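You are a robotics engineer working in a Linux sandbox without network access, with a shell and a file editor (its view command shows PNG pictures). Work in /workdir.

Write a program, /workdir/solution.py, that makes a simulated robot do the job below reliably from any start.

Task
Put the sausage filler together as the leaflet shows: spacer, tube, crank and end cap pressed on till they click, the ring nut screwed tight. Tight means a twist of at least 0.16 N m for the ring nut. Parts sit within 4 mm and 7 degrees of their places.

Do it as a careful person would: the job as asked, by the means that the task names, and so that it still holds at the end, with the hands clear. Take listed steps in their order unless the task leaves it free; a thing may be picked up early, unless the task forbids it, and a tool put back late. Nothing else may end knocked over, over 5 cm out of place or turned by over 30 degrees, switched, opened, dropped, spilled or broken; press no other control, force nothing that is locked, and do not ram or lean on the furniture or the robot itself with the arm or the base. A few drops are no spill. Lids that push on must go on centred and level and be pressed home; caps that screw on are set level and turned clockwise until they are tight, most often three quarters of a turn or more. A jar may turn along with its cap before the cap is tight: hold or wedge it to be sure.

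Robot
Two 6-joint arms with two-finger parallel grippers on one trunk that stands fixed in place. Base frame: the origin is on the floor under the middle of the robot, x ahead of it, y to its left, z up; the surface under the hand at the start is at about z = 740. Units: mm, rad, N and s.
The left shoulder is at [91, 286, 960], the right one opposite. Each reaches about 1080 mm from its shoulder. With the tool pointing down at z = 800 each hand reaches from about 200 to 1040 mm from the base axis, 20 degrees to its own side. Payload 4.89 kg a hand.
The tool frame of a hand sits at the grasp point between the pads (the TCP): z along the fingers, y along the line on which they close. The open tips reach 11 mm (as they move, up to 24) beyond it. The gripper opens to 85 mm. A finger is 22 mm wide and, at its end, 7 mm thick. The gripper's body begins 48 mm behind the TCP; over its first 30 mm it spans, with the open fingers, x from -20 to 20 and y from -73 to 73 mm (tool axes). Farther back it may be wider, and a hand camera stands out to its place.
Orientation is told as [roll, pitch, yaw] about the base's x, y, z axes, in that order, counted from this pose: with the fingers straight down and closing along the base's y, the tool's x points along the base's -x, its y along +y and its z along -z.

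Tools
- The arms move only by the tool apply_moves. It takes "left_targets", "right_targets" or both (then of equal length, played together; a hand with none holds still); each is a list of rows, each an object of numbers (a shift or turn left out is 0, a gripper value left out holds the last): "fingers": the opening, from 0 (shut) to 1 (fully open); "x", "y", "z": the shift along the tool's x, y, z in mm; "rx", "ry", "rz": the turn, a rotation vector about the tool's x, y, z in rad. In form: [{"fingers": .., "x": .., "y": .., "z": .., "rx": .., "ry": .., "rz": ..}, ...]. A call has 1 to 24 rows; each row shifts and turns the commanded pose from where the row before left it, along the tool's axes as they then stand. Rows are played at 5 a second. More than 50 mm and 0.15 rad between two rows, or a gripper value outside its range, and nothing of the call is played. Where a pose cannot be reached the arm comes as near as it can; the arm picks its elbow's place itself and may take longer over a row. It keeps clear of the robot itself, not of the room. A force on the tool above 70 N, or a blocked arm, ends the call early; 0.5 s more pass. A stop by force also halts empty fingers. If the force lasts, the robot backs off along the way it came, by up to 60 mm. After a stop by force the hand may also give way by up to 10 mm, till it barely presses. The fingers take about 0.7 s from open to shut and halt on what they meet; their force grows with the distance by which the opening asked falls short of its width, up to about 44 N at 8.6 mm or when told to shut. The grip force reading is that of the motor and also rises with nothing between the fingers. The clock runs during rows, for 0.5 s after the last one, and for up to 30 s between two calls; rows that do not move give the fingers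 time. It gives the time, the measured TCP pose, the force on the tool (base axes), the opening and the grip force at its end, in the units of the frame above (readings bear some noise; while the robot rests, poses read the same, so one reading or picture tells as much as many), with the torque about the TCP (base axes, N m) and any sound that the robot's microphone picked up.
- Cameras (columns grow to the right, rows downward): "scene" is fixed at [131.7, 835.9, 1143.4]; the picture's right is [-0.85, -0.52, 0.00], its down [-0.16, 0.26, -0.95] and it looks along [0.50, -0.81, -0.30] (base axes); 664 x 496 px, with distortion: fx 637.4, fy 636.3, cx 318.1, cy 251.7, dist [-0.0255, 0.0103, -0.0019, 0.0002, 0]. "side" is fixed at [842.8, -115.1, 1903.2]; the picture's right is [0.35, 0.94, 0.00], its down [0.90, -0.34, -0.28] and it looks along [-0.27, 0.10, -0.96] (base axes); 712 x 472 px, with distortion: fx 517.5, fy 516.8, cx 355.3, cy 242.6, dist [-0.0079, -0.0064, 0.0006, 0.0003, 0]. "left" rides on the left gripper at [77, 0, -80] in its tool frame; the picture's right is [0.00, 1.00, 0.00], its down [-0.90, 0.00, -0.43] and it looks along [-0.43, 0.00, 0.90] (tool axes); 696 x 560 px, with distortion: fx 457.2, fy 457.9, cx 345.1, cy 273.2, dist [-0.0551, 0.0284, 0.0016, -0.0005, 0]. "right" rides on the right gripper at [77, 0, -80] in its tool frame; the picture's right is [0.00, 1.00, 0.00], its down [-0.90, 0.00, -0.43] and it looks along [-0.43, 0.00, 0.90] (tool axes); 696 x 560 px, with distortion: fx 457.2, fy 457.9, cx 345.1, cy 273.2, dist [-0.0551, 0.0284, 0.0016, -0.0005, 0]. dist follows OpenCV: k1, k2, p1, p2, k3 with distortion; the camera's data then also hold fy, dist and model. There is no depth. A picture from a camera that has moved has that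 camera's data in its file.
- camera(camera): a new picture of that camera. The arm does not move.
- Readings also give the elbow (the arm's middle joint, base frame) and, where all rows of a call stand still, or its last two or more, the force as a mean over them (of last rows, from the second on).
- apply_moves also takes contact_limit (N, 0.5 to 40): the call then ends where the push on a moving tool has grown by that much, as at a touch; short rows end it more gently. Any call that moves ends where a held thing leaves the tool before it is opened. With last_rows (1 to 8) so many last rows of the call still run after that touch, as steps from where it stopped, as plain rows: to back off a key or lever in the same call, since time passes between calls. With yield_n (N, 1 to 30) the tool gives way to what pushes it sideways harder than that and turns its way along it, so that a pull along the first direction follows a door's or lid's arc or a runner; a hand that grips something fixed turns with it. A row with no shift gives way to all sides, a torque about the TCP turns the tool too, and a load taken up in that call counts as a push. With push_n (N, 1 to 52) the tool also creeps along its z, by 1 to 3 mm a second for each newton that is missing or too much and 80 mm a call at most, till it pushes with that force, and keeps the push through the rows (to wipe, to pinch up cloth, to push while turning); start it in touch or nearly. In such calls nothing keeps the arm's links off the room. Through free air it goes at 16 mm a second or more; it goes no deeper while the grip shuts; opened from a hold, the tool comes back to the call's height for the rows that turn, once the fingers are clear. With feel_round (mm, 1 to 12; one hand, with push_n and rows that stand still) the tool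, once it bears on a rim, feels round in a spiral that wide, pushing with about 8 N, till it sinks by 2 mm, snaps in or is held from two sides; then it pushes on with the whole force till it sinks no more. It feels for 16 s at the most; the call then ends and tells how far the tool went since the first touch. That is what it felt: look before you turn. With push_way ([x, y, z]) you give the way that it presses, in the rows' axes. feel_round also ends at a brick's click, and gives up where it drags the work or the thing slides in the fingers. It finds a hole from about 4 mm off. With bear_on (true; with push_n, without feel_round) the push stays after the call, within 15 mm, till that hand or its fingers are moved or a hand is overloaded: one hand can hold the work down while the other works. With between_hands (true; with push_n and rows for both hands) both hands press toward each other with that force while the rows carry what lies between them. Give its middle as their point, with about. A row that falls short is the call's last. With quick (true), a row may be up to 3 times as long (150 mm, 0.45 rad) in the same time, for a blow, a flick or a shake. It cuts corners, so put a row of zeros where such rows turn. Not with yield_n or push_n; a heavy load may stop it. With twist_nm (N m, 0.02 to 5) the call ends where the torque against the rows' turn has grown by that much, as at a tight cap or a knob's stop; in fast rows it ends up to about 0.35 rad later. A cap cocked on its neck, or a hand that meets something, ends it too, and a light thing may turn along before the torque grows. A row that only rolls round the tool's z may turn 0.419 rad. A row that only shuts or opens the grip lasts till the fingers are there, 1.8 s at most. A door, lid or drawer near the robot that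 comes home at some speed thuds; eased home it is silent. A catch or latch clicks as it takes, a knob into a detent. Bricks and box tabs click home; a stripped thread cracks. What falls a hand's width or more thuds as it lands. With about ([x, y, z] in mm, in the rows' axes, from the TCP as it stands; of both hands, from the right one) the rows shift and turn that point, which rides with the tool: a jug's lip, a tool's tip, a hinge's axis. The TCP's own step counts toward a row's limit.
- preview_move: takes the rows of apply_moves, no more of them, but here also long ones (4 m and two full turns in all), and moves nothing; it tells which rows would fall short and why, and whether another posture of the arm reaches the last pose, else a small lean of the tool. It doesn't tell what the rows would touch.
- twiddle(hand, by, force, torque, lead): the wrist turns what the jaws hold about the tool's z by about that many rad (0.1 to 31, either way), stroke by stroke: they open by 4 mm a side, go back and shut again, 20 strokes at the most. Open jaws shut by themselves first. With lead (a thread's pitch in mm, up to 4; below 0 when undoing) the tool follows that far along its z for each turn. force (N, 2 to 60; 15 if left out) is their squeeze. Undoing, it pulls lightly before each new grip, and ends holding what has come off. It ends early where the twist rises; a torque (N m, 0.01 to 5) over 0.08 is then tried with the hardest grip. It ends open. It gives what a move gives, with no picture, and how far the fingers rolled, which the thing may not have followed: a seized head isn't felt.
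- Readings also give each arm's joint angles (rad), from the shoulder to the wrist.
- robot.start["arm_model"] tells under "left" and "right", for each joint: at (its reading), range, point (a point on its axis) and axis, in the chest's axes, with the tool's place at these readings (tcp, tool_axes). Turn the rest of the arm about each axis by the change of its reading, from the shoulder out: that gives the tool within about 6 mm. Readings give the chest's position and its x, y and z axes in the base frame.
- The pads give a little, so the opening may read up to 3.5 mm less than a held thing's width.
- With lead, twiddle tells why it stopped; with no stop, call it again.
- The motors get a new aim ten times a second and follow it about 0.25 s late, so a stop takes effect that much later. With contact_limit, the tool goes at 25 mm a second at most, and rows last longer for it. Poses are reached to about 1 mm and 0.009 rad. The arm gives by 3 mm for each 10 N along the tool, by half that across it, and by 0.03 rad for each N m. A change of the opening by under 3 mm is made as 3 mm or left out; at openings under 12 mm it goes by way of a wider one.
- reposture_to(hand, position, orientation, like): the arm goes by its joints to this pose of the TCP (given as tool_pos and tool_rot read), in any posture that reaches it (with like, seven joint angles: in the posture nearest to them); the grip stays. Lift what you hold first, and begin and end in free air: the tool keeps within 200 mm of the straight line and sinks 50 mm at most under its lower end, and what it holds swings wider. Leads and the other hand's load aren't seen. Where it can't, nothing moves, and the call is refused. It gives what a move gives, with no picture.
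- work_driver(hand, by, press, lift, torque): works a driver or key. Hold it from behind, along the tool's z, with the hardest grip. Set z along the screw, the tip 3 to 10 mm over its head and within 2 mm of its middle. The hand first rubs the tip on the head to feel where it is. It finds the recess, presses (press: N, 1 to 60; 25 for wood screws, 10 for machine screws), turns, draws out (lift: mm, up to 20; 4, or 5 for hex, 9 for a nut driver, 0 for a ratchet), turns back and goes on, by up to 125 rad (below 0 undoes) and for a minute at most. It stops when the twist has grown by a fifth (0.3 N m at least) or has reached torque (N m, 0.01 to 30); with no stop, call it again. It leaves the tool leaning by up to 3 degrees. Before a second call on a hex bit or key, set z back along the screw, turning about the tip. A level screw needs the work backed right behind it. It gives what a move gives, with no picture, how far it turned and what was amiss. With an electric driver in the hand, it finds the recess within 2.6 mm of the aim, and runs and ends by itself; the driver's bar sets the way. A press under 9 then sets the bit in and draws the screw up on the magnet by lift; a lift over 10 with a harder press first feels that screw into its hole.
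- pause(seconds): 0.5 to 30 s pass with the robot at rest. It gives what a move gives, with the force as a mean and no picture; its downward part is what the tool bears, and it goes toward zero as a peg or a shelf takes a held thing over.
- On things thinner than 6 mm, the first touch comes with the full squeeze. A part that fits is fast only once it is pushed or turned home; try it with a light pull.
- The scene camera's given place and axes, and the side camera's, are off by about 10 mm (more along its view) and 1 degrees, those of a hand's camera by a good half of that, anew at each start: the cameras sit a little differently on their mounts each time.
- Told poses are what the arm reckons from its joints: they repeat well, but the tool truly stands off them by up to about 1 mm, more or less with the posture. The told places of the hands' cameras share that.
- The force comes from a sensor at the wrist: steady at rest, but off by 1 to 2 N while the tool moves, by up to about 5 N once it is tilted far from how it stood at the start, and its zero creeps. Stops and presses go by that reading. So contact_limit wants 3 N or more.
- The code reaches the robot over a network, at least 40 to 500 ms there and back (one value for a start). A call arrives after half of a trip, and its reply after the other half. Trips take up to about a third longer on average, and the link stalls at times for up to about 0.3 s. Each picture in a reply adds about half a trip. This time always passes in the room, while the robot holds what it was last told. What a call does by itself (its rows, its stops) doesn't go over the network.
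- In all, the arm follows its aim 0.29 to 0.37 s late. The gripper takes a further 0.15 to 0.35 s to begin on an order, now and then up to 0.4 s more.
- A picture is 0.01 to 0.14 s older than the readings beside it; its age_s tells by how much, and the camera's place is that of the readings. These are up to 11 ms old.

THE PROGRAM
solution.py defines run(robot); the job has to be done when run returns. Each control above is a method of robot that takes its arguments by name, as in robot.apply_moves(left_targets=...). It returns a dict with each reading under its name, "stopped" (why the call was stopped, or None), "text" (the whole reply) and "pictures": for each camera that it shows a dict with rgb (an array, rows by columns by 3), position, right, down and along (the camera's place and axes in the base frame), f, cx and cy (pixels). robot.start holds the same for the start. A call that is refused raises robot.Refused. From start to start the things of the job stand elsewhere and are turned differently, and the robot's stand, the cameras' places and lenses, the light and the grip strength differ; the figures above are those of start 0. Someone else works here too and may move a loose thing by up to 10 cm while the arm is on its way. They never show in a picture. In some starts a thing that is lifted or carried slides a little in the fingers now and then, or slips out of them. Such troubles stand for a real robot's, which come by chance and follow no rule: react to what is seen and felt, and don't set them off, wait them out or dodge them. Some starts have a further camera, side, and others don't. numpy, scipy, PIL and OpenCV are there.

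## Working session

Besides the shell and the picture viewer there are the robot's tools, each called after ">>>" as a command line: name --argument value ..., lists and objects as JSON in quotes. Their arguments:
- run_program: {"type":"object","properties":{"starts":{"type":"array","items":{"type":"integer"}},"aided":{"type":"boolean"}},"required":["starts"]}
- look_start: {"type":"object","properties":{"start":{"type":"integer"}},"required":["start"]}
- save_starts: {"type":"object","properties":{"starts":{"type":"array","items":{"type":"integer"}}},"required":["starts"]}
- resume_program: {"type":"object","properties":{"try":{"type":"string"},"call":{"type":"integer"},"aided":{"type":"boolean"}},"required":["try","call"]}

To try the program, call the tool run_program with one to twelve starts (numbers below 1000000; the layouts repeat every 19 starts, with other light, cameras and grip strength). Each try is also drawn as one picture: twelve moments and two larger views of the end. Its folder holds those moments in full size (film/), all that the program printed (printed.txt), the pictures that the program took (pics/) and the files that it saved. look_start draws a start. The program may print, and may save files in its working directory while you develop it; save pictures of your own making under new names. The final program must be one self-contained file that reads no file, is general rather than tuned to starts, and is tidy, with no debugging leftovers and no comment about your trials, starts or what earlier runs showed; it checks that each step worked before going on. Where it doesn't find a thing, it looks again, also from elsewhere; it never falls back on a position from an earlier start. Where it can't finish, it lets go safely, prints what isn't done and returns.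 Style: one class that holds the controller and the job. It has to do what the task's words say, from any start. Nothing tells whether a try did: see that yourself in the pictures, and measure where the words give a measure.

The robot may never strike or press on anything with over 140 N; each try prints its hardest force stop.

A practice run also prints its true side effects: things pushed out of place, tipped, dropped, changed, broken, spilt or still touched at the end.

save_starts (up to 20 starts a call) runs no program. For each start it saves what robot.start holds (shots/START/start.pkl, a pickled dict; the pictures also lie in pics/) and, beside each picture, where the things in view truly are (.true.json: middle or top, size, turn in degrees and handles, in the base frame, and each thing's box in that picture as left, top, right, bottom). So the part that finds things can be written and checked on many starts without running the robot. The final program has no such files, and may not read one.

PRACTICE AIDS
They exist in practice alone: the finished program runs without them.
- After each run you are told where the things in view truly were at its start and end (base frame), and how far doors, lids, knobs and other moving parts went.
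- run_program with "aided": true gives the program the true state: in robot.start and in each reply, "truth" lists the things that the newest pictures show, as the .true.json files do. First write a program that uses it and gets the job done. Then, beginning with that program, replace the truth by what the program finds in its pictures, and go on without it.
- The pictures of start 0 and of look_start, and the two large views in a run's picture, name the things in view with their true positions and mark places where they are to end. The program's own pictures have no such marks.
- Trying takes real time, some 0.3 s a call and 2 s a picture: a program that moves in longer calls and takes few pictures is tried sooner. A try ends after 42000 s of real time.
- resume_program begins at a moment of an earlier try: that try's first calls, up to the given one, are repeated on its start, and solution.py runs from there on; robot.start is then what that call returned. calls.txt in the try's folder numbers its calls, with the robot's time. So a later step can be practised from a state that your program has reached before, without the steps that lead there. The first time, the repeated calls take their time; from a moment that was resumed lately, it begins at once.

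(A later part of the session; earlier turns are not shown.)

```bash
cd /workdir && ls && wc -l src/*.py job.py && cat solution.py | head -30
```

```text
__pycache__
brief.py
build.sh
dev.py
devjob.py
devtools.py
dims.py
ed.py
exp_chaos.py
exp_drop.py
fits.py
job.py
kin.py
lib0.py
meas.py
pics
py
runs
shapes0.py
shots
solution.py
src
start0
tmp
topview.py
vis.py
   216 src/a_geometry.py
   277 src/b_pictures.py
   246 src/c_models.py
   897 src/d_job.py
  1636 job.py
  3272 total
import sys; sys.path.insert(0,'/workdir')
from devjob import *
def run(robot): Dev(robot).run()
```

```bash
cd /workdir && sed -n 1,420p src/d_job.py
```

```text
# ---------------------------------------------------------------- the job

OTHER = {"left": "right", "right": "left"}
PARKED = {hand: shift(500, 400 * side, 1020) @ DOWN for hand, side in SIDES.items()}
STILL = [np.zeros(6)] * 3
SEEN = 0.45    # the share of a thing's edges that must show for it to count as seen
NUDGES = ((0, 0), (1.3, 0), (-1.3, 0), (0, 1.3), (0, -1.3), (1.8, 1.8), (-1.8, 1.8), (-1.8, -1.8), (1.8, -1.8))


class Trouble(Exception):
    """Something went wrong that may be mended by looking and trying again."""


class FillerJob:
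    def __init__(self, robot):
        self.robot = robot
        self.reply = robot.start
        self.places = {"table": shift(z=TABLE), "unseen": shift(z=TABLE), "leaflet": shift(830, 0, TABLE)}
        self.loads = {}                             # what each hand carries; such a part has no place
        self.fitted = []                            # the parts that are on the filler
        self.astray = set()                         # the parts that have to be searched for again
        self.balked = collections.Counter()         # how often each grip has been tried in vain
        self.clicked = False                        # whether a click was heard in this try
        self.catches = 0                            # clicks less pops, since the part was brought to the filler
        self.surveys = 0
        self.zero = dict.fromkeys(SIDES, np.zeros(3))
        self.lenses = {hand: make_view(robot.start["pictures"][hand], SAME, []) for hand in SIDES}
        self.bias = {}                              # what has to be added to the reading of each tool's place
        self.aims = {}                              # where each tool is told to be
        self.cameras = {}                           # where each hand camera is told to be, seen from its tool
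        self.mounts = {}                            # where it truly is, seen from there
        for hand, lens in self.lenses.items():
            off = (lens.told @ inv(CAMERA))[:3, 3] - robot.start[hand + "_tool_pos"]
            self.bias[hand] = off * (np.abs(off) < 1.2)    # any more than that is the camera's own place
            self.aims[hand] = shift(*(self.bias[hand] - off)) @ lens.told @ inv(CAMERA)
            self.cameras[hand] = inv(self.aims[hand]) @ lens.told
            self.mounts[hand] = inv(self.cameras[hand]) @ CAMERA

    # ------------------------------------------------------------ moving

    def tool(self, hand):
        axes = Rotation.from_euler("xyz", self.reply[hand + "_tool_rot"]).as_matrix()
        return pose(self.reply[hand + "_tool_pos"] + self.bias[hand], axes) @ DOWN

    def width(self, hand):
        return self.reply[hand + "_gripper_width"]

    def force(self, hand):
        """The force on a hand since it was last zeroed."""
        return np.array(self.reply.get(hand + "_mean force") or self.reply[hand + "_wrist_force"]) - self.zero[hand]

    def play(self, steps, opening=None, **options):
        """Plays a list of steps for each hand, and keeps track of where the hands are told to be."""
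        rows = {hand + "_targets": [dict(zip(("x", "y", "z", "rx", "ry", "rz"), map(float, step)))
                                    for step in steps[hand]] for hand in steps}
        for hand in steps if opening is not None else ():
            rows[hand + "_targets"][0]["fingers"] = min(opening / 85, 1.0)
        self.reply = self.robot.apply_moves(**rows, **options)
        heard = str(self.reply.get("heard"))
        self.clicked |= "snap" in heard
        self.catches += heard.count("snap") - heard.count("pop")
        for hand in steps:
            for step in steps[hand]:
                self.aims[hand] = self.aims[hand] @ twist(step)
            miss = untwist(inv(self.aims[hand]) @ self.tool(hand))
            lost = self.reply["stopped"] or "push_n" in options or length(miss[:3]) > 2 or length(miss[3:]) > 0.02
            self.aims[hand] = self.aims[hand] @ twist(miss * (1.0 if lost else 0.3))
        for hand, load in list(self.loads.items()):
            if self.width(hand) < 0.4 * load.grip.width:
                del self.loads[hand]
                self.astray.add(load.name)
                raise Trouble(f"the {load.name} has slipped out of the fingers")
        return self.reply["stopped"]

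    def fingers(self, hand, opening):
        self.play({hand: STILL[:1]}, opening)

    def move(self, hand, waypoints, opening=None, stride=45.0, swing=0.14, then=(), **options):
        """Goes through the waypoints in straight lines. Tells whether a limit among the options ended the move."""
        poses = [self.aims[hand], *along_path(self.aims[hand], waypoints, stride, swing)]
        steps = [untwist(inv(a) @ b) for a, b in zip(poses, poses[1:])] + list(then)
        for first in range(len(steps) % -24, len(steps), 24):
            stopped = self.play({hand: steps[max(first, 0):first + 24]}, None if first > 0 else opening, **options)
            if stopped and "left the tool" in stopped:
                self.play({hand: STILL})
                here = min(range(len(poses)), key=lambda i: length(untwist(inv(poses[i]) @ self.tool(hand))))
                return self.move(hand, poses[here + 1:] or poses[-1:], None, stride, swing, then, **options)
            if stopped and not options:
                raise Trouble(f"the {hand} arm was stopped ({stopped})")
            if stopped:
                return True
            if "out of reach" in self.reply["text"] and length(self.tool(hand)[:, 3] - poses[-1][:, 3]) > 10:
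                raise Trouble(f"the {hand} arm does not reach so far")
        return False

    def settle(self, hand, goal):
        """Goes gently to a pose, and takes the force there as zero."""
        self.move(hand, [goal], stride=15, then=STILL)
        self.zero[hand] = self.zero[hand] + self.force(hand)

    def feel(self, hand, step, stride=2.0, force=6):
        """Shifts the hand slowly by a step, or till it touches something. Tells whether it did."""
        return self.move(hand, [shift(*step) @ self.aims[hand]], stride=stride, contact_limit=force)

    def back_off(self, hand, step):
        self.move(hand, [shift(*step) @ self.tool(hand)], stride=15)

    def bear(self, pushes):
        """Shifts the hands' aims by as much as their arms give, so that each pushes with the force asked of it."""
        steps = {}
        for hand, push in pushes.items():
            lacking = (push + self.force(hand)) @ self.tool(hand)[:3, :3]
            steps[hand] = [np.r_[GIVE * lacking / 3, 0, 0, 0]] * 3 + STILL
        self.play(steps)
        self.aims.update({hand: self.tool(hand) for hand in pushes})

    def relax(self, *hands):
        for _ in range(4):
            if max(length(self.force(hand)) for hand in hands) < 3:
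                break
            self.bear(dict.fromkeys(hands, np.zeros(3)))

    # ------------------------------------------------------------ keeping clear

    def things(self, *skip):
        return [(THINGS[name], T) for name, T in self.places.items() if name not in skip]

    def balls(self, hand, poses, opening, load=None, path=False):
        """Balls that fill the hand, its load and its wrist at each pose, and the arm's margins there."""
        own = hand_balls(opening)
        if load:
            cloud = moved(load.pose, PARTS[load.name].cloud[::3])
            own = np.vstack([own, np.c_[cloud, np.ones(len(cloud))]])
        margins, wrist = posture(hand, poses, path)
        return np.concatenate([[np.c_[moved(T, own[:, :3]), own[:, 3]] for T in poses], wrist], 1), margins

    def strain(self, hand, poses, opening, skip=(), load=None, room=1.5, slack=0.0, path=False):
        """For each tool pose, how cramped it is for the arm and the hand; infinite where it can't be taken."""
        balls, margins = self.balls(hand, poses, opening, load, path)
        flat = balls.reshape(-1, 4)
        gaps = np.full(len(flat), 70.0)
        other = OTHER[hand]
        for ball in self.balls(other, [self.tool(other)], self.width(other))[0][0]:
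            if ball[3] > 5:
                gaps = np.minimum(gaps, length(flat[:, :3] - ball[:3]) - ball[3] - flat[:, 3] - 3)
        for thing, T in self.things(*skip):
            local = moved(inv(T), flat[:, :3])
            near = length(local - thing.middle) - flat[:, 3] < thing.radius + 70
            for solid in thing.bulk:
                gaps[near] = np.minimum(gaps[near], distance_to(solid, local[near]) - flat[near, 3])
        gaps = gaps.reshape(len(poses), -1)
        cost = np.exp(-margins).sum(1) + 0.3 * np.exp(-gaps / (room + 0.2 * balls[..., 3])).sum(1)
        return np.where((margins.min(1) > -0.2 * slack) & (gaps.min(1) > -slack), cost, np.inf)

    def route(self, hand, goal, opening):
        """The waypoints of the least cramped way to a pose, or None. If need be, the wrist unwinds on the way."""
        start = self.tool(hand)
        for unwindings in ([(), (0,)], itertools.product((-60, 60), repeat=2)):
            routes = []
            for yaws, top in itertools.product(unwindings, np.arange(min(start[2, 3], goal[2, 3], 1120), 1130, 40)):
                up, over = (shift(z=max(top - T[2, 3], 0)) @ T for T in (start, goal))
                x, y, z = (up[:3, 3] + over[:3, 3]) / 2
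                for ahead in {x, min(x, 580)} if yaws else {x}:
                    waypoints = [up, *(shift(ahead, y, z) @ turn(EZ, yaw) @ DOWN for yaw in yaws), over, goal]
                    poses = [start, *along_path(start, waypoints, 25, 0.2)]
                    cost = self.strain(hand, poses, opening, load=self.loads.get(hand), room=5, slack=1.5, path=True)
                    routes.append((np.sum(cost[1:] + 0.3), waypoints))
            cost, waypoints = min(routes, key=lambda route: route[0])
            if cost < np.inf:
                return waypoints
        return None

    def travel(self, hand, goal, opening=None):
        waypoints = self.route(hand, goal, max(self.width(hand), opening or 0))
        if waypoints is None:
            raise Trouble(f"the {hand} hand has no free way")
        self.move(hand, waypoints, opening)

    def withdraw(self, hand):
        """Feels its way back and up with a hand that is hemmed in."""
        if self.route(hand, PARKED[hand], self.width(hand)) is None:
            self.feel(hand, 50 * unit(EZ - self.tool(hand)[:3, 2]), 4.5, 15)

    def park(self, hand):
        if length(untwist(inv(PARKED[hand]) @ self.tool(hand))) > 3:
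            self.withdraw(hand)
            self.travel(hand, PARKED[hand])

    # ------------------------------------------------------------ looking

    def look(self, hand):
        picture = self.robot.camera(camera=hand)["pictures"][hand]
        screens = [(hand_shape(self.width(side)), self.tool(side)) for side in SIDES]
        return make_view(picture, self.mounts[hand], screens)

    def survey(self, hand):
        """Pictures of the hand's side of the table; no two surveys in a row are taken from the same places."""
        self.surveys += 1
        aside = np.array([(0, 0, 0), (-40, 50, -30), (10, -50, -20)])[(self.surveys - 1) // 2 % 3]
        self.park(OTHER[hand])
        views = []
        for x, y in ((520, 450), (770, 450), (650, 310), (770, 170), (520, 170)):
            self.travel(hand, shift(*(aside + (x, y * SIDES[hand], 1090))) @ DOWN, None if hand in self.loads else 85)
            views.append(self.look(hand))
        return views

    def floor(self, place):
        """The height of the table or the tray under a place."""
        return TABLE + TRAY_FLOOR * any(np.all(np.abs(moved(inv(self.places[name]), place)[:2]) < (163, 133))
                                        for name in TRAYS if name in self.places)

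    def cradle(self, name):
        tray, place = CRADLED[name]
        return self.places[tray] @ place

    def crowded(self, name, T):
        """Whether a thing at pose T would run into any other."""
        cloud = moved(T, THINGS[name].cloud)
        return any(distance_to(solid, moved(inv(at), cloud)).min() < -0.5 for other, at in self.things(name, *ROOM)
                   for solid in other.bulk if length(at[:3, 3] - T[:3, 3]) < 300)

    def rested(self, name, T):
        """The pose T, kept above the table, and made exact if the thing is plainly on one of its rests."""
        thing = THINGS[name]
        T = shift(z=max(TABLE - moved(T, thing.cloud)[:, 2].min(), 0)) @ T
        middle, roll = moved(T, thing.middle), SAME if thing.period else turn(EZ, -heading(T[2]))
        rest = min((rest @ roll for rest in thing.rests), key=lambda rest: angle(rest[2, :3], T[2, :3]))
        floor = TABLE if name in TRAYS else self.floor(middle)
        if name in CRADLED and length(moved(self.cradle(name), thing.middle) - middle) < 10:
            rest, floor = shift(*-moved(self.cradle(name), thing.middle)[:2]) @ self.cradle(name) @ roll, 0
        exact = shift(*middle[:2], floor) @ turn(EZ, heading((T @ inv(rest))[:, 0])) @ rest
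        near = angle(rest[2, :3], T[2, :3]) < 6 and length(moved(exact, thing.middle) - middle) < 5
        return exact if name in TRAYS or near and not (floor and self.crowded(name, exact)) else T

    def fit_on_table(self, name, guess, views, spread):
        """Fits a thing to those three of the views that show it best."""
        thing, screens = THINGS[name], self.things(name, *ROOM)
        middle = moved(guess, thing.middle)
        views = sorted(views, key=lambda view: len(edges(thing, guess, view, screens, 6.0)[0])
                       / length(view.eye[:3, 3] - middle))[-3:]
        found = fit(thing, guess, views, shift(*middle), spread, screens)
        return changed(found, pose=self.rested(name, found.pose))

    def spot(self, name, views, corners, rests):
        """The poses between two corners of the table at which the views may show a thing, the likeliest first."""
        thing = THINGS[name]
        known = self.things(name, *ROOM, *(self.fitted if name in self.fitted else ()))
        chart = make_chart(views, *np.sort(corners, 0), known)
        tries = sorted((each for rest in rests for each in search(chart, thing, rest)), key=lambda each: -each[1])
        middles = np.array([moved(T, thing.middle) for T, _ in tries])
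        worth = [score - 0.02 * np.sum(length(middles[:i] - middles[i]) < 30) for i, (_, score) in enumerate(tries)]
        spread, fits = (4, 4, 4, 1, 1, 2) if thing.radius > 100 else (3, 3, 2.5, 4, 4, 5), []
        for i in np.argsort(worth)[::-1][:3 + len(rests)][:18]:
            if worth[i] > max(worth) - 0.1 or len(rests) > 3:
                rise = 0 if name in TRAYS else self.floor(middles[i]) - TABLE
                fits.append(self.fit_on_table(name, shift(z=rise) @ tries[i][0], views, spread))
        best = max(fits, key=lambda found: found.share).pose
        pivot = shift(*moved(best, thing.middle))
        for yaw in (0,) if thing.radius > 100 else (-6, 0, 6):
            fits.append(self.fit_on_table(name, pivot @ turn(EZ, yaw) @ inv(pivot) @ best, views, spread))
        return sorted(fits, key=lambda found: -found.share)

    def half(self, hand, name):
        """Two corners of the hand's side of the table."""
        near, far = (480, 1040) if name in TRAYS else self.bench()[0] + np.array([-195, 200])
        return (near, -160 * SIDES[hand]), (far, 680 * SIDES[hand])

    def find_laid_out(self, name, hand, views):
        """The pose of a thing that lies as it was laid out, or None."""
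        if name in CRADLED:
            found = self.fit_on_table(name, self.cradle(name), views, (2, 2, 0.5, 0.5, 0.5, 2))
        else:
            found = self.spot(name, views, self.half(hand, name), THINGS[name].laid_out)[0]
        return found.pose if found.share > SEEN - 0.1 * (name in CRADLED) else None

    def find_tumbled(self, name, hand, views):
        """The pose of a part that may lie in any way, or None. The likeliest places get a close look."""
        def likelihood(found):
            as_laid_out = any(abs(rest[2, 2] - found.pose[2, 2]) < 0.1 for rest in part.laid_out)
            return found.share + 0.03 * as_laid_out

        part, tried, fits = PARTS[name], [], []
        for tray in (tray for tray in TRAYS if TRAYS[tray].hand == hand):
            self.places[tray] = self.fit_on_table(tray, self.places[tray], views, (4, 4, 1, 0.3, 0.3, 1.5)).pose
        roughs = self.spot(name, views, self.half(hand, name), tumbles(part, 45 if part.period else 22.5))
        if name in CRADLED:
            roughs.append(self.fit_on_table(name, self.cradle(name), views, (3, 3, 1, 2, 2, 2)))
        for rough in sorted(roughs, key=likelihood, reverse=True):
            middle = moved(rough.pose, part.middle)
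            if len(tried) == 3 or rough.share < 0.3 or any(found.share > SEEN + 0.15 for found in fits):
                break
            if all(length(middle - other) > 30 for other in tried):
                tried.append(middle)
                close = self.imagine(name, rough.pose, lambda: self.look_round(hand, middle, 4, 0.85))
                if len(close) > 1:
                    fits += self.spot(name, close, middle[:2] + [(-35, -35), (35, 35)], tumbles(part, 15))
                    fits.append(self.fit_on_table(name, rough.pose, close, (3, 3, 3, 4, 4, 4)))
        return max((found for found in fits if found.share > SEEN), key=likelihood, default=Data(pose=None)).pose

    def find(self, name, known=None):
        """Finds a thing in the known surveys, or else in new ones."""
        first = THINGS[name].hand or "left"
        for hand in (first, first, OTHER[first])[:3 if name in PARTS else 2]:
            views = known[hand] if known else self.survey(hand)
            for view in views:
                view.eye = view.told @ self.mounts[hand]
            T = (self.find_laid_out if known or name in (*TRAYS, "stand") else self.find_tumbled)(name, hand, views)
            known = None
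            if T is not None:
                break
        else:
            raise Trouble(f"the {name} is nowhere to be seen")
        if name == "stand" and name in self.places:
            T = T @ turn(EZ, 180 * (T[:, 0] @ self.places[name][:, 0] < 0))
            self.shift_filler(T @ inv(self.places[name]))
        self.places[name] = T
        self.astray.discard(name)

    def bench(self):
        """The point on the table midway between the trays."""
        return np.mean([self.places[name][:3, 3] for name in TRAYS], 0)

    def look_round(self, hand, point, count, scale=1.0):
        """Up to so many pictures of a point from different sides."""
        views = []
        for bearing, dip, distance in ((0, 60, 270), (60, 50, 260), (100, 70, 240), (0, 85, 230), (-60, 50, 260),
                                       (-100, 70, 240), (25, 42, 300), (-25, 72, 330), (45, 65, 260), (-45, 40, 280)):
            eye = shift(*point) @ turn(EZ, bearing) @ turn(EY, dip) @ frame(EX, EZ) @ shift(z=-scale * distance)
            goal = eye @ inv(CAMERA)
            waypoints = len(views) < count and self.strain(hand, [goal], 85)[0] < 5 and self.route(hand, goal, 85)
            if waypoints:
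                self.move(hand, waypoints, 85)
                views.append(self.look(hand))
        return views

    def calibrate(self, hand):
        """Finds how the hand's camera sits on its mount, and where the stand is and which way its label faces."""
        self.park(OTHER[hand])
        stand, views = PARTS["stand"], self.look_round(hand, (*self.places["stand"][:2, 3], TABLE + 50), 6)
        mount, T, agreeing = find_mount(stand, self.places["stand"], views, self.mounts[hand])
        if agreeing < max(3, len(views) - 1):
            self.astray.add("stand")
            raise Trouble(f"the {hand} camera can't make out the stand")
        self.mounts[hand] = mount
        self.places["stand"] = max((T, T @ turn(EZ, 180)), key=lambda T: lettering(stand, T, LABEL, views))

    def take_stock(self):
        views = {hand: self.survey(hand) for hand in SIDES}
        for name in (*TRAYS, "stand"):
            self.find(name, views)
        self.places["leaflet"] = shift(max(self.places[name][0, 3] for name in TRAYS) + 205, 0, TABLE)
        for hand in ("right", "left"):
            self.calibrate(hand)
        for name in (*TRAYS, *CRADLED, "hopper", "spacer", "ring nut", "thrust collar", "end cap", "pusher", "tube",
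                     "crank"):
            self.find(name, views)
        del self.places["unseen"]

    def peek(self, hand, like, name, point, aside=False):
        """Takes a close picture of a point of a part, with the tool turned like the given pose or well aside of it."""
        swings = [(axis, degrees) for axis in (EX, EY, EX + EY, EX - EY) for degrees in (-50, -35, 35, 50)]
        load, opening = self.loads.get(hand), self.width(hand) if hand in self.loads else 85
        around = moved(self.places[name], PARTS[name].cloud)
        around = around[np.argsort(length(around - point))[:150:3]]
        screens = self.things(name, *ROOM)
        goals, costs = [], []
        for (axis, degrees), distance in itertools.product(swings if aside else [(EX, 0)], (180, 220, 270)):
            eye = pose(point, (like @ CAMERA)[:3, :3]) @ turn(axis, degrees) @ shift(z=-distance)
            goals.append(eye @ inv(CAMERA))
            blockers = [(PARTS[load.name], goals[-1] @ load.pose)] if load else []
            seen = in_sight(changed(self.lenses[hand], eye=eye), around, screens + blockers).mean()
            costs.append(3 * (1 - seen) + distance / 200 - abs(degrees) / 40 + 2 * max(eye[2, 2] + 0.5, 0))
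        costs = costs + self.strain(hand, goals, opening, load=load, room=6)
        for i in np.argsort(costs)[:3]:
            waypoints = costs[i] < np.inf and self.route(hand, goals[i], opening)
            if waypoints:
                self.move(hand, waypoints, None if load else 85)
                return [self.look(hand)]
        return []

    def sight_part(self, name, views):
        """Fits a part that lies about to close views of it."""
        found = self.fit_on_table(name, self.places[name], views, (3, 3, 1.5, 3, 3, 4))
        if found.least < SEEN - 0.1 or found.share < SEEN:
            self.astray.add(name)
            raise Trouble(f"the {name} is not where it was")
        self.places[name] = found.pose

    def shift_filler(self, change):
        for name in self.fitted:
            self.places[name] = change @ self.places[name]

    def sight_filler(self, views, base):
        """Fits the stand, or the barrel with what is fast on it, and moves all fitted parts along with it."""
        names = [name for name in self.fitted if name == base or base == "barrel" and PARTS[name].clicks]
        before = self.places[base]
        fast = {**PARTS, "crank": changed(PARTS["crank"], solids=PARTS["crank"].solids[:1])}    # its arm swings
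        thing = joined([(fast[name], inv(before) @ self.places[name]) for name in names])
        found = fit(thing, before, views, before, (3, 3, 1, 0.5, 0.5, 2), self.things(*names, *ROOM))
        if found.share < SEEN:
            self.astray.add("stand")
            raise Trouble(f"the {base} is not where it was")
        self.shift_filler(found.pose @ inv(before))

    def sight_load(self, hand, views):
        """Finds how the part sits in the fingers. From then on it hides from the views what is behind it."""
        load, tool = self.loads[hand], views[-1].told @ inv(self.cameras[hand])
        part = PARTS[load.name]
        pivot = pose(moved(tool @ load.pose, load.grip.point), tool[:3, :3])

        def near(T):
            return max((fit(part, T @ turn(EZ, roll), views[-1:], pivot, (1, 0.7, 1, 1.5, 3, 1.5))
                        for roll in (range(-15, 16, 5) if part.period else (0,))), key=lambda result: result.share)

        found = near(tool @ load.pose)
        downs = [(T @ inv(load.pose))[2, :3] * (-1, 0, -1) for T in (load.home, tool @ load.pose)]
        slips = [0 * EZ, *(far * unit(down) for far in (8, 16, 24) for down in downs)]
        for sag, slip in itertools.product((0, -12, 12, -24, 24), slips):
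            if found.share < SEEN + 0.15:
                guess = pivot @ turn(EY, sag) @ shift(*slip) @ inv(pivot) @ tool @ load.pose
```

```bash
cd /workdir && sed -n 420,897p src/d_job.py | head -260
```

```text
                guess = pivot @ turn(EY, sag) @ shift(*slip) @ inv(pivot) @ tool @ load.pose
                slid = fit(part, guess, views[-1:], pivot, (4, 0.7, 4, 2, 6, 2))
                found = near(slid.pose) if slid.share > found.share + 0.05 else found
        if found.share < SEEN - 0.1:
            raise Trouble(f"the {load.name} has shifted in the fingers")
        load.pose = inv(tool) @ found.pose
        for view in views:
            view.screens.append((part, view.told @ inv(self.cameras[hand]) @ load.pose))

    # ------------------------------------------------------------ taking and leaving

    def grip_strains(self, hand, name, T, grips):
        """How cramped each of the grips is for a part at pose T, on the way in and as the fingers shut."""
        costs = np.full(len(grips), np.inf)
        downward = [i for i, g in enumerate(grips) if T[2] @ g.tool[:, 2] < -0.3]
        for width, opening in {(grips[i].width, grips[i].opening) for i in downward}:
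            some = [i for i in downward if (grips[i].width, grips[i].opening) == (width, opening)]
            poses = [T @ grips[i].tool @ shift(z=-back) for back in (0, 20, 70) for i in some]
            costs[some] = self.imagine(name, T, lambda: self.strain(hand, poses, opening)).reshape(3, -1).sum(0)
            costs[some] += 0.2 * self.strain(hand, poses[:len(some)], width, [name], slack=1)
        return costs + [self.balked[id(each)] ** 2 for each in grips]

    def take(self, hand, name, chosen):
        """Looks at a part from two sides on the way to it, grips it and lifts it."""
        T = self.places[name]
        self.balked[id(chosen)] += 1
        views = self.peek(hand, T @ chosen.tool, name, moved(T, PARTS[name].middle), aside=True)
        if views:
            self.sight_part(name, views)
        above = self.places[name] @ chosen.tool @ shift(z=-50)
        self.fingers(hand, 85 if self.route(hand, above, 85) else chosen.opening)
        self.travel(hand, above)
        self.sight_part(name, [*views, self.look(hand)])
        goal = self.places[name] @ chosen.tool
        self.move(hand, [goal @ shift(z=-40)], chosen.opening, then=STILL)
        short = 0
        if self.move(hand, [goal], stride=4.5, contact_limit=7):
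            short = (inv(self.tool(hand)) @ goal)[2, 3] + 1
            goal = goal @ shift(z=-short)
            self.move(hand, [goal])
        if short < 5:
            self.fingers(hand, 0)
        if abs(self.width(hand) - chosen.width) > min(4.5, 0.7 * chosen.width):
            self.fingers(hand, chosen.opening)
            self.move(hand, [goal @ shift(z=-50)], stride=15)
            self.astray.add(name)
            raise Trouble(f"the fingers did not get round the {name}")
        T = self.places.pop(name)
        self.balked.clear()
        self.loads[hand] = Data(name=name, grip=chosen, pose=inv(goal) @ T, home=T, offers=0)
        self.move(hand, [shift(z=12 if name == "stand" else 45) @ goal], stride=12)

    def release(self, hand):
        load = self.loads.pop(hand)
        self.places[load.name] = self.tool(hand) @ load.pose
        self.fingers(hand, load.grip.opening)
        self.move(hand, [self.tool(hand) @ shift(z=-45)], stride=20)

    def set_down(self, hand, T):
        """Carries the load to a pose on the table or a tray, and leaves it there."""
        name, goal = self.loads[hand].name, T @ inv(self.loads[hand].pose)
        height = 12 if name == "stand" else 35
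        self.travel(hand, shift(z=height) @ goal)
        self.settle(hand, shift(z=height) @ goal)
        if not self.feel(hand, (6 - height) * EZ, 4.5):
            self.feel(hand, -13 * EZ, 1.5, 4)
        self.release(hand)
        self.places[name] = T

    def put_back(self, which=lambda load: True):
        """Puts what the hands still hold back where they took it."""
        for hand, load in list(self.loads.items()):
            if which(load):
                self.set_down(hand, load.home)

    def free_spots(self, name):
        """A few places on and beside a part's tray that are far from all other things."""
        centre = next(self.places[tray][:2, 3] for tray in TRAYS if TRAYS[tray].hand == PARTS[name].hand)
        grid = centre + np.stack(np.meshgrid(np.arange(-130, 131, 20), np.arange(-200, 201, 20), indexing="ij"), -1)
        taken = np.vstack([moved(T, thing.cloud)[:, :2] for thing, T in self.things(name, *ROOM)])
        room = np.minimum(cKDTree(taken).query(grid)[0], 100) - 0.05 * length(grid - (650, centre[1]))
        return [grid[i, j] for i, j in peaks(room, 5, 2)]

    def fetch_strains(self, name, T):
        part = PARTS[name]
        costs = self.grip_strains(part.hand, name, T, part.grips)
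        return costs + self.grip_strains(part.hand, name, self.seat(name), part.grips) if part.period else costs

    def awkwardness(self, name, T):
        """How much it takes to get a part from pose T into one of its grips; some 200 for each time it is laid anew."""
        part = PARTS[name]
        cost = self.fetch_strains(name, T).min()
        if cost == np.inf:
            detours = [200 * (1 + handle.rank) for handle in part.handles]
            cost = np.min(self.grip_strains(part.hand, name, T, part.handles) + detours)
        return min(cost, 2000)

    def imagine(self, name, T, cost):
        """What the cost would be if a part were at another pose."""
        places, self.places = self.places, {**self.places, name: T}
        try:
            return cost()
        finally:
            self.places = places

    def layings(self, hand, name, hindrance):
        """The ways for a hand to lay a part down on a free spot: each a cost, a handle and the part's new pose."""
        part, kinds = PARTS[name], {}
        now = self.grip_strains(hand, name, self.places[name], part.handles)
        for i in np.argsort(now)[:np.sum(now < np.inf)]:
            kinds.setdefault(part.handles[i].level.tobytes(), (now[i], part.handles[i]))
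        levelled = [changed(handle, tool=handle.level) for _, handle in kinds.values()]
        for spot, rest, yaw in itertools.product(self.free_spots(name), part.rests, range(0, 360, 30)):
            T = shift(*spot, self.floor((*spot, 0))) @ turn(EZ, yaw) @ rest
            costs = self.grip_strains(hand, name, shift(z=1) @ T, levelled)
            if np.any(costs < np.inf) and not self.crowded(name, shift(z=1) @ T):
                later = self.awkwardness(name, T) + self.imagine(name, T, hindrance)
                for cost, (first, handle) in zip(costs, kinds.values()):
                    yield first + cost + later, handle, T @ handle.level @ inv(handle.tool)

    def lay_anew(self, name, hindrance=lambda: 0):
        """Lays a part down where it hinders little, if possible so that it can then be taken as it must."""
        for hand in (PARTS[name].hand, OTHER[PARTS[name].hand]):
            self.park(OTHER[hand])
            cost, handle, T = min(self.layings(hand, name, hindrance), key=lambda way: way[0], default=(np.inf, 0, 0))
            if cost < np.inf:
                self.take(hand, name, handle)
                self.set_down(hand, T)
                return
        self.astray.add(name)
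        raise Trouble(f"there is no way to take the {name}")

    def make_room(self, cost, keep=None):
        """If a move is very costly only for a loose part in its way, lays that part aside. Tells whether it did."""
        now = min(cost(), 2000)
        loose = [name for name in PARTS if name in self.places and name not in (*self.fitted, *CRADLED, keep)]
        costs = {name: self.imagine(name, SAME, cost) for name in loose if now > 200}
        if not costs or min(costs.values()) > now - 150:
            return False
        self.lay_anew(min(costs, key=costs.get), cost)
        return True

    def fetch(self, name):
        part = PARTS[name]
        for _ in range(5):
            self.park(OTHER[part.hand])
            costs = self.fetch_strains(name, self.places[name])
            if costs.min() < np.inf:
                return self.take(part.hand, name, part.grips[np.argmin(costs)])
            if not self.make_room(lambda: self.awkwardness(name, self.places[name]), name):
                self.lay_anew(name)
        raise Trouble(f"the {name} can't be taken as it has to be")

    # ------------------------------------------------------------ putting on

    def seat(self, name):
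        if name in ("barrel", "lock pin"):
            return self.places["stand"] @ ON_STAND @ PARTS[name].seat
        return self.places["barrel"] @ PARTS[name].seat

    def way(self, name):
        return -self.seat(name)[:3, 2]

    def gap(self, name):
        """How far a part is from its seat."""
        hand = PARTS[name].hand
        T = self.places[name] if name in self.places else self.tool(hand) @ self.loads[hand].pose
        return (inv(self.seat(name)) @ T)[2, 3]

    def offer(self, name):
        """Brings the held part in line with its seat, a little short of it."""
        part = PARTS[name]
        hand, load = part.hand, self.loads[part.hand]

        def tool_at(gap, roll):
            return self.seat(name) @ turn(EZ, roll) @ shift(z=gap) @ inv(load.pose)

        load.offers += 1
        rolls = (0,) if part.period else range(0, 360, 10)
        costs = sum(self.strain(hand, [tool_at(gap, roll) for roll in rolls], load.grip.width, slack=2)
                    for gap in (part.stop + 3, part.entry + 30))
        roll = rolls[np.argmin(costs)]
        base = "stand" if name in ("barrel", "lock pin") else "barrel"
        mouth = moved(self.seat(name), (0, 0, part.entry if name == "auger" else min(part.entry, 25)))
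        views = [view for aside in (True, False) for view in self.peek(hand, tool_at(0, roll), base, mouth, aside)]
        if not views:
            raise Trouble(f"the {hand} hand has no free way to the {base}")
        self.sight_load(hand, views)
        self.sight_filler(views, base)
        self.travel(hand, tool_at(part.entry + 20, roll))
        self.settle(hand, tool_at(part.entry + 5, roll))

    def slide(self, name):
        """Slides the held part on with a light push, and feels round for the opening wherever it catches. The more
        nudges are in vain near its seat, the likelier it is that it is home and has only slid in the fingers."""
        part, way, caught = PARTS[name], self.way(name), np.inf
        while True:
            self.feel(part.hand, (self.gap(name) - (part.stop or -4)) * way)
            gap = self.gap(name)
            if gap < caught - 2:
                caught, nudges = gap, list(NUDGES)
            if gap < part.stop + part.snug - 0.4 * len(nudges):
                return
            if len(nudges) == len(NUDGES):
                self.relax(part.hand)
                centre = self.tool(part.hand)
            if not nudges:
                self.back_off(part.hand, (gap - part.entry - 20) * way)
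                raise Trouble(f"the {name} does not go on")
            self.move(part.hand, [shift(*(self.seat(name)[:3, :3] @ (*nudges.pop(0), 2.5))) @ centre], stride=2)

    def touch(self, hand, name, depth):
        """Pushes lightly on the face of a part with the fingertips, till it stands firm. Tells how far it went."""
        pads, T = PARTS[name].shoves, self.places[name]
        way = T[:3, :3] @ pads[0].way

        def tool_at(pad, far):
            return shift(*(far * way)) @ T @ pad.tool

        costs = sum(self.strain(hand, [tool_at(pad, far) for pad in pads], pads[0].width, [name], slack=2)
                    for far in (-12, depth))
        pad = pads[np.argmin(costs)]
        self.travel(hand, tool_at(pad, -15) @ shift(z=-40))
        self.fingers(hand, pad.width)
        self.move(hand, [tool_at(pad, -15)])
        self.settle(hand, tool_at(pad, -6))
        for _ in range(6):
            if not self.move(hand, [tool_at(pad, depth + 8)], stride=2, contact_limit=6):
                self.back_off(hand, -(depth + 25) * way)
                raise Trouble(f"the {name} is not there to be pushed")
            went = (self.tool(hand) - tool_at(pad, 0))[:3, 3] @ way
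            if went > depth - 3 or length(self.force(hand)) > 10:
                break
        return went

    def shove(self, name):
        """Pushes a part that is some way in as far as it goes easily."""
        self.places[name] = self.seat(name) @ shift(z=self.gap(name))
        self.places[name] = self.places[name] @ shift(z=-self.touch(PARTS[name].hand, name, self.gap(name)))

    def squeeze(self, name):
        """Presses a part on harder and harder till it clicks, while the other hand backs the filler."""
        hand, way = PARTS[name].hand, self.way(name)
        self.touch(OTHER[hand], "barrel", 0)
        for push in (14, 22, 30, 37, 44, 50, 55, 58, 58):
            if not self.clicked:
                self.bear({hand: push * way, OTHER[hand]: -0.85 * push * way})
        self.relax(*SIDES)
        self.back_off(OTHER[hand], 25 * way)

    def astride(self, x, z, lean=0):
        """The tool pose with the shut fingers over the barrel's rear: their tips z above its axis, from x backward."""
        return self.places["barrel"] @ grip(lean, 0, 0, (11, 0), at=shift(x, 0, z))[0].tool

    def draw_auger(self):
        """Pinches the auger's tip and draws it back as far as it goes. Tells where the face of the crank's hub is."""
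        self.travel("left", self.astride(84, 70))
        self.fingers("left", 13)
        self.settle("left", self.astride(84, -6))
        self.feel("left", 20 * self.way("crank"), 1.5, 5)
```

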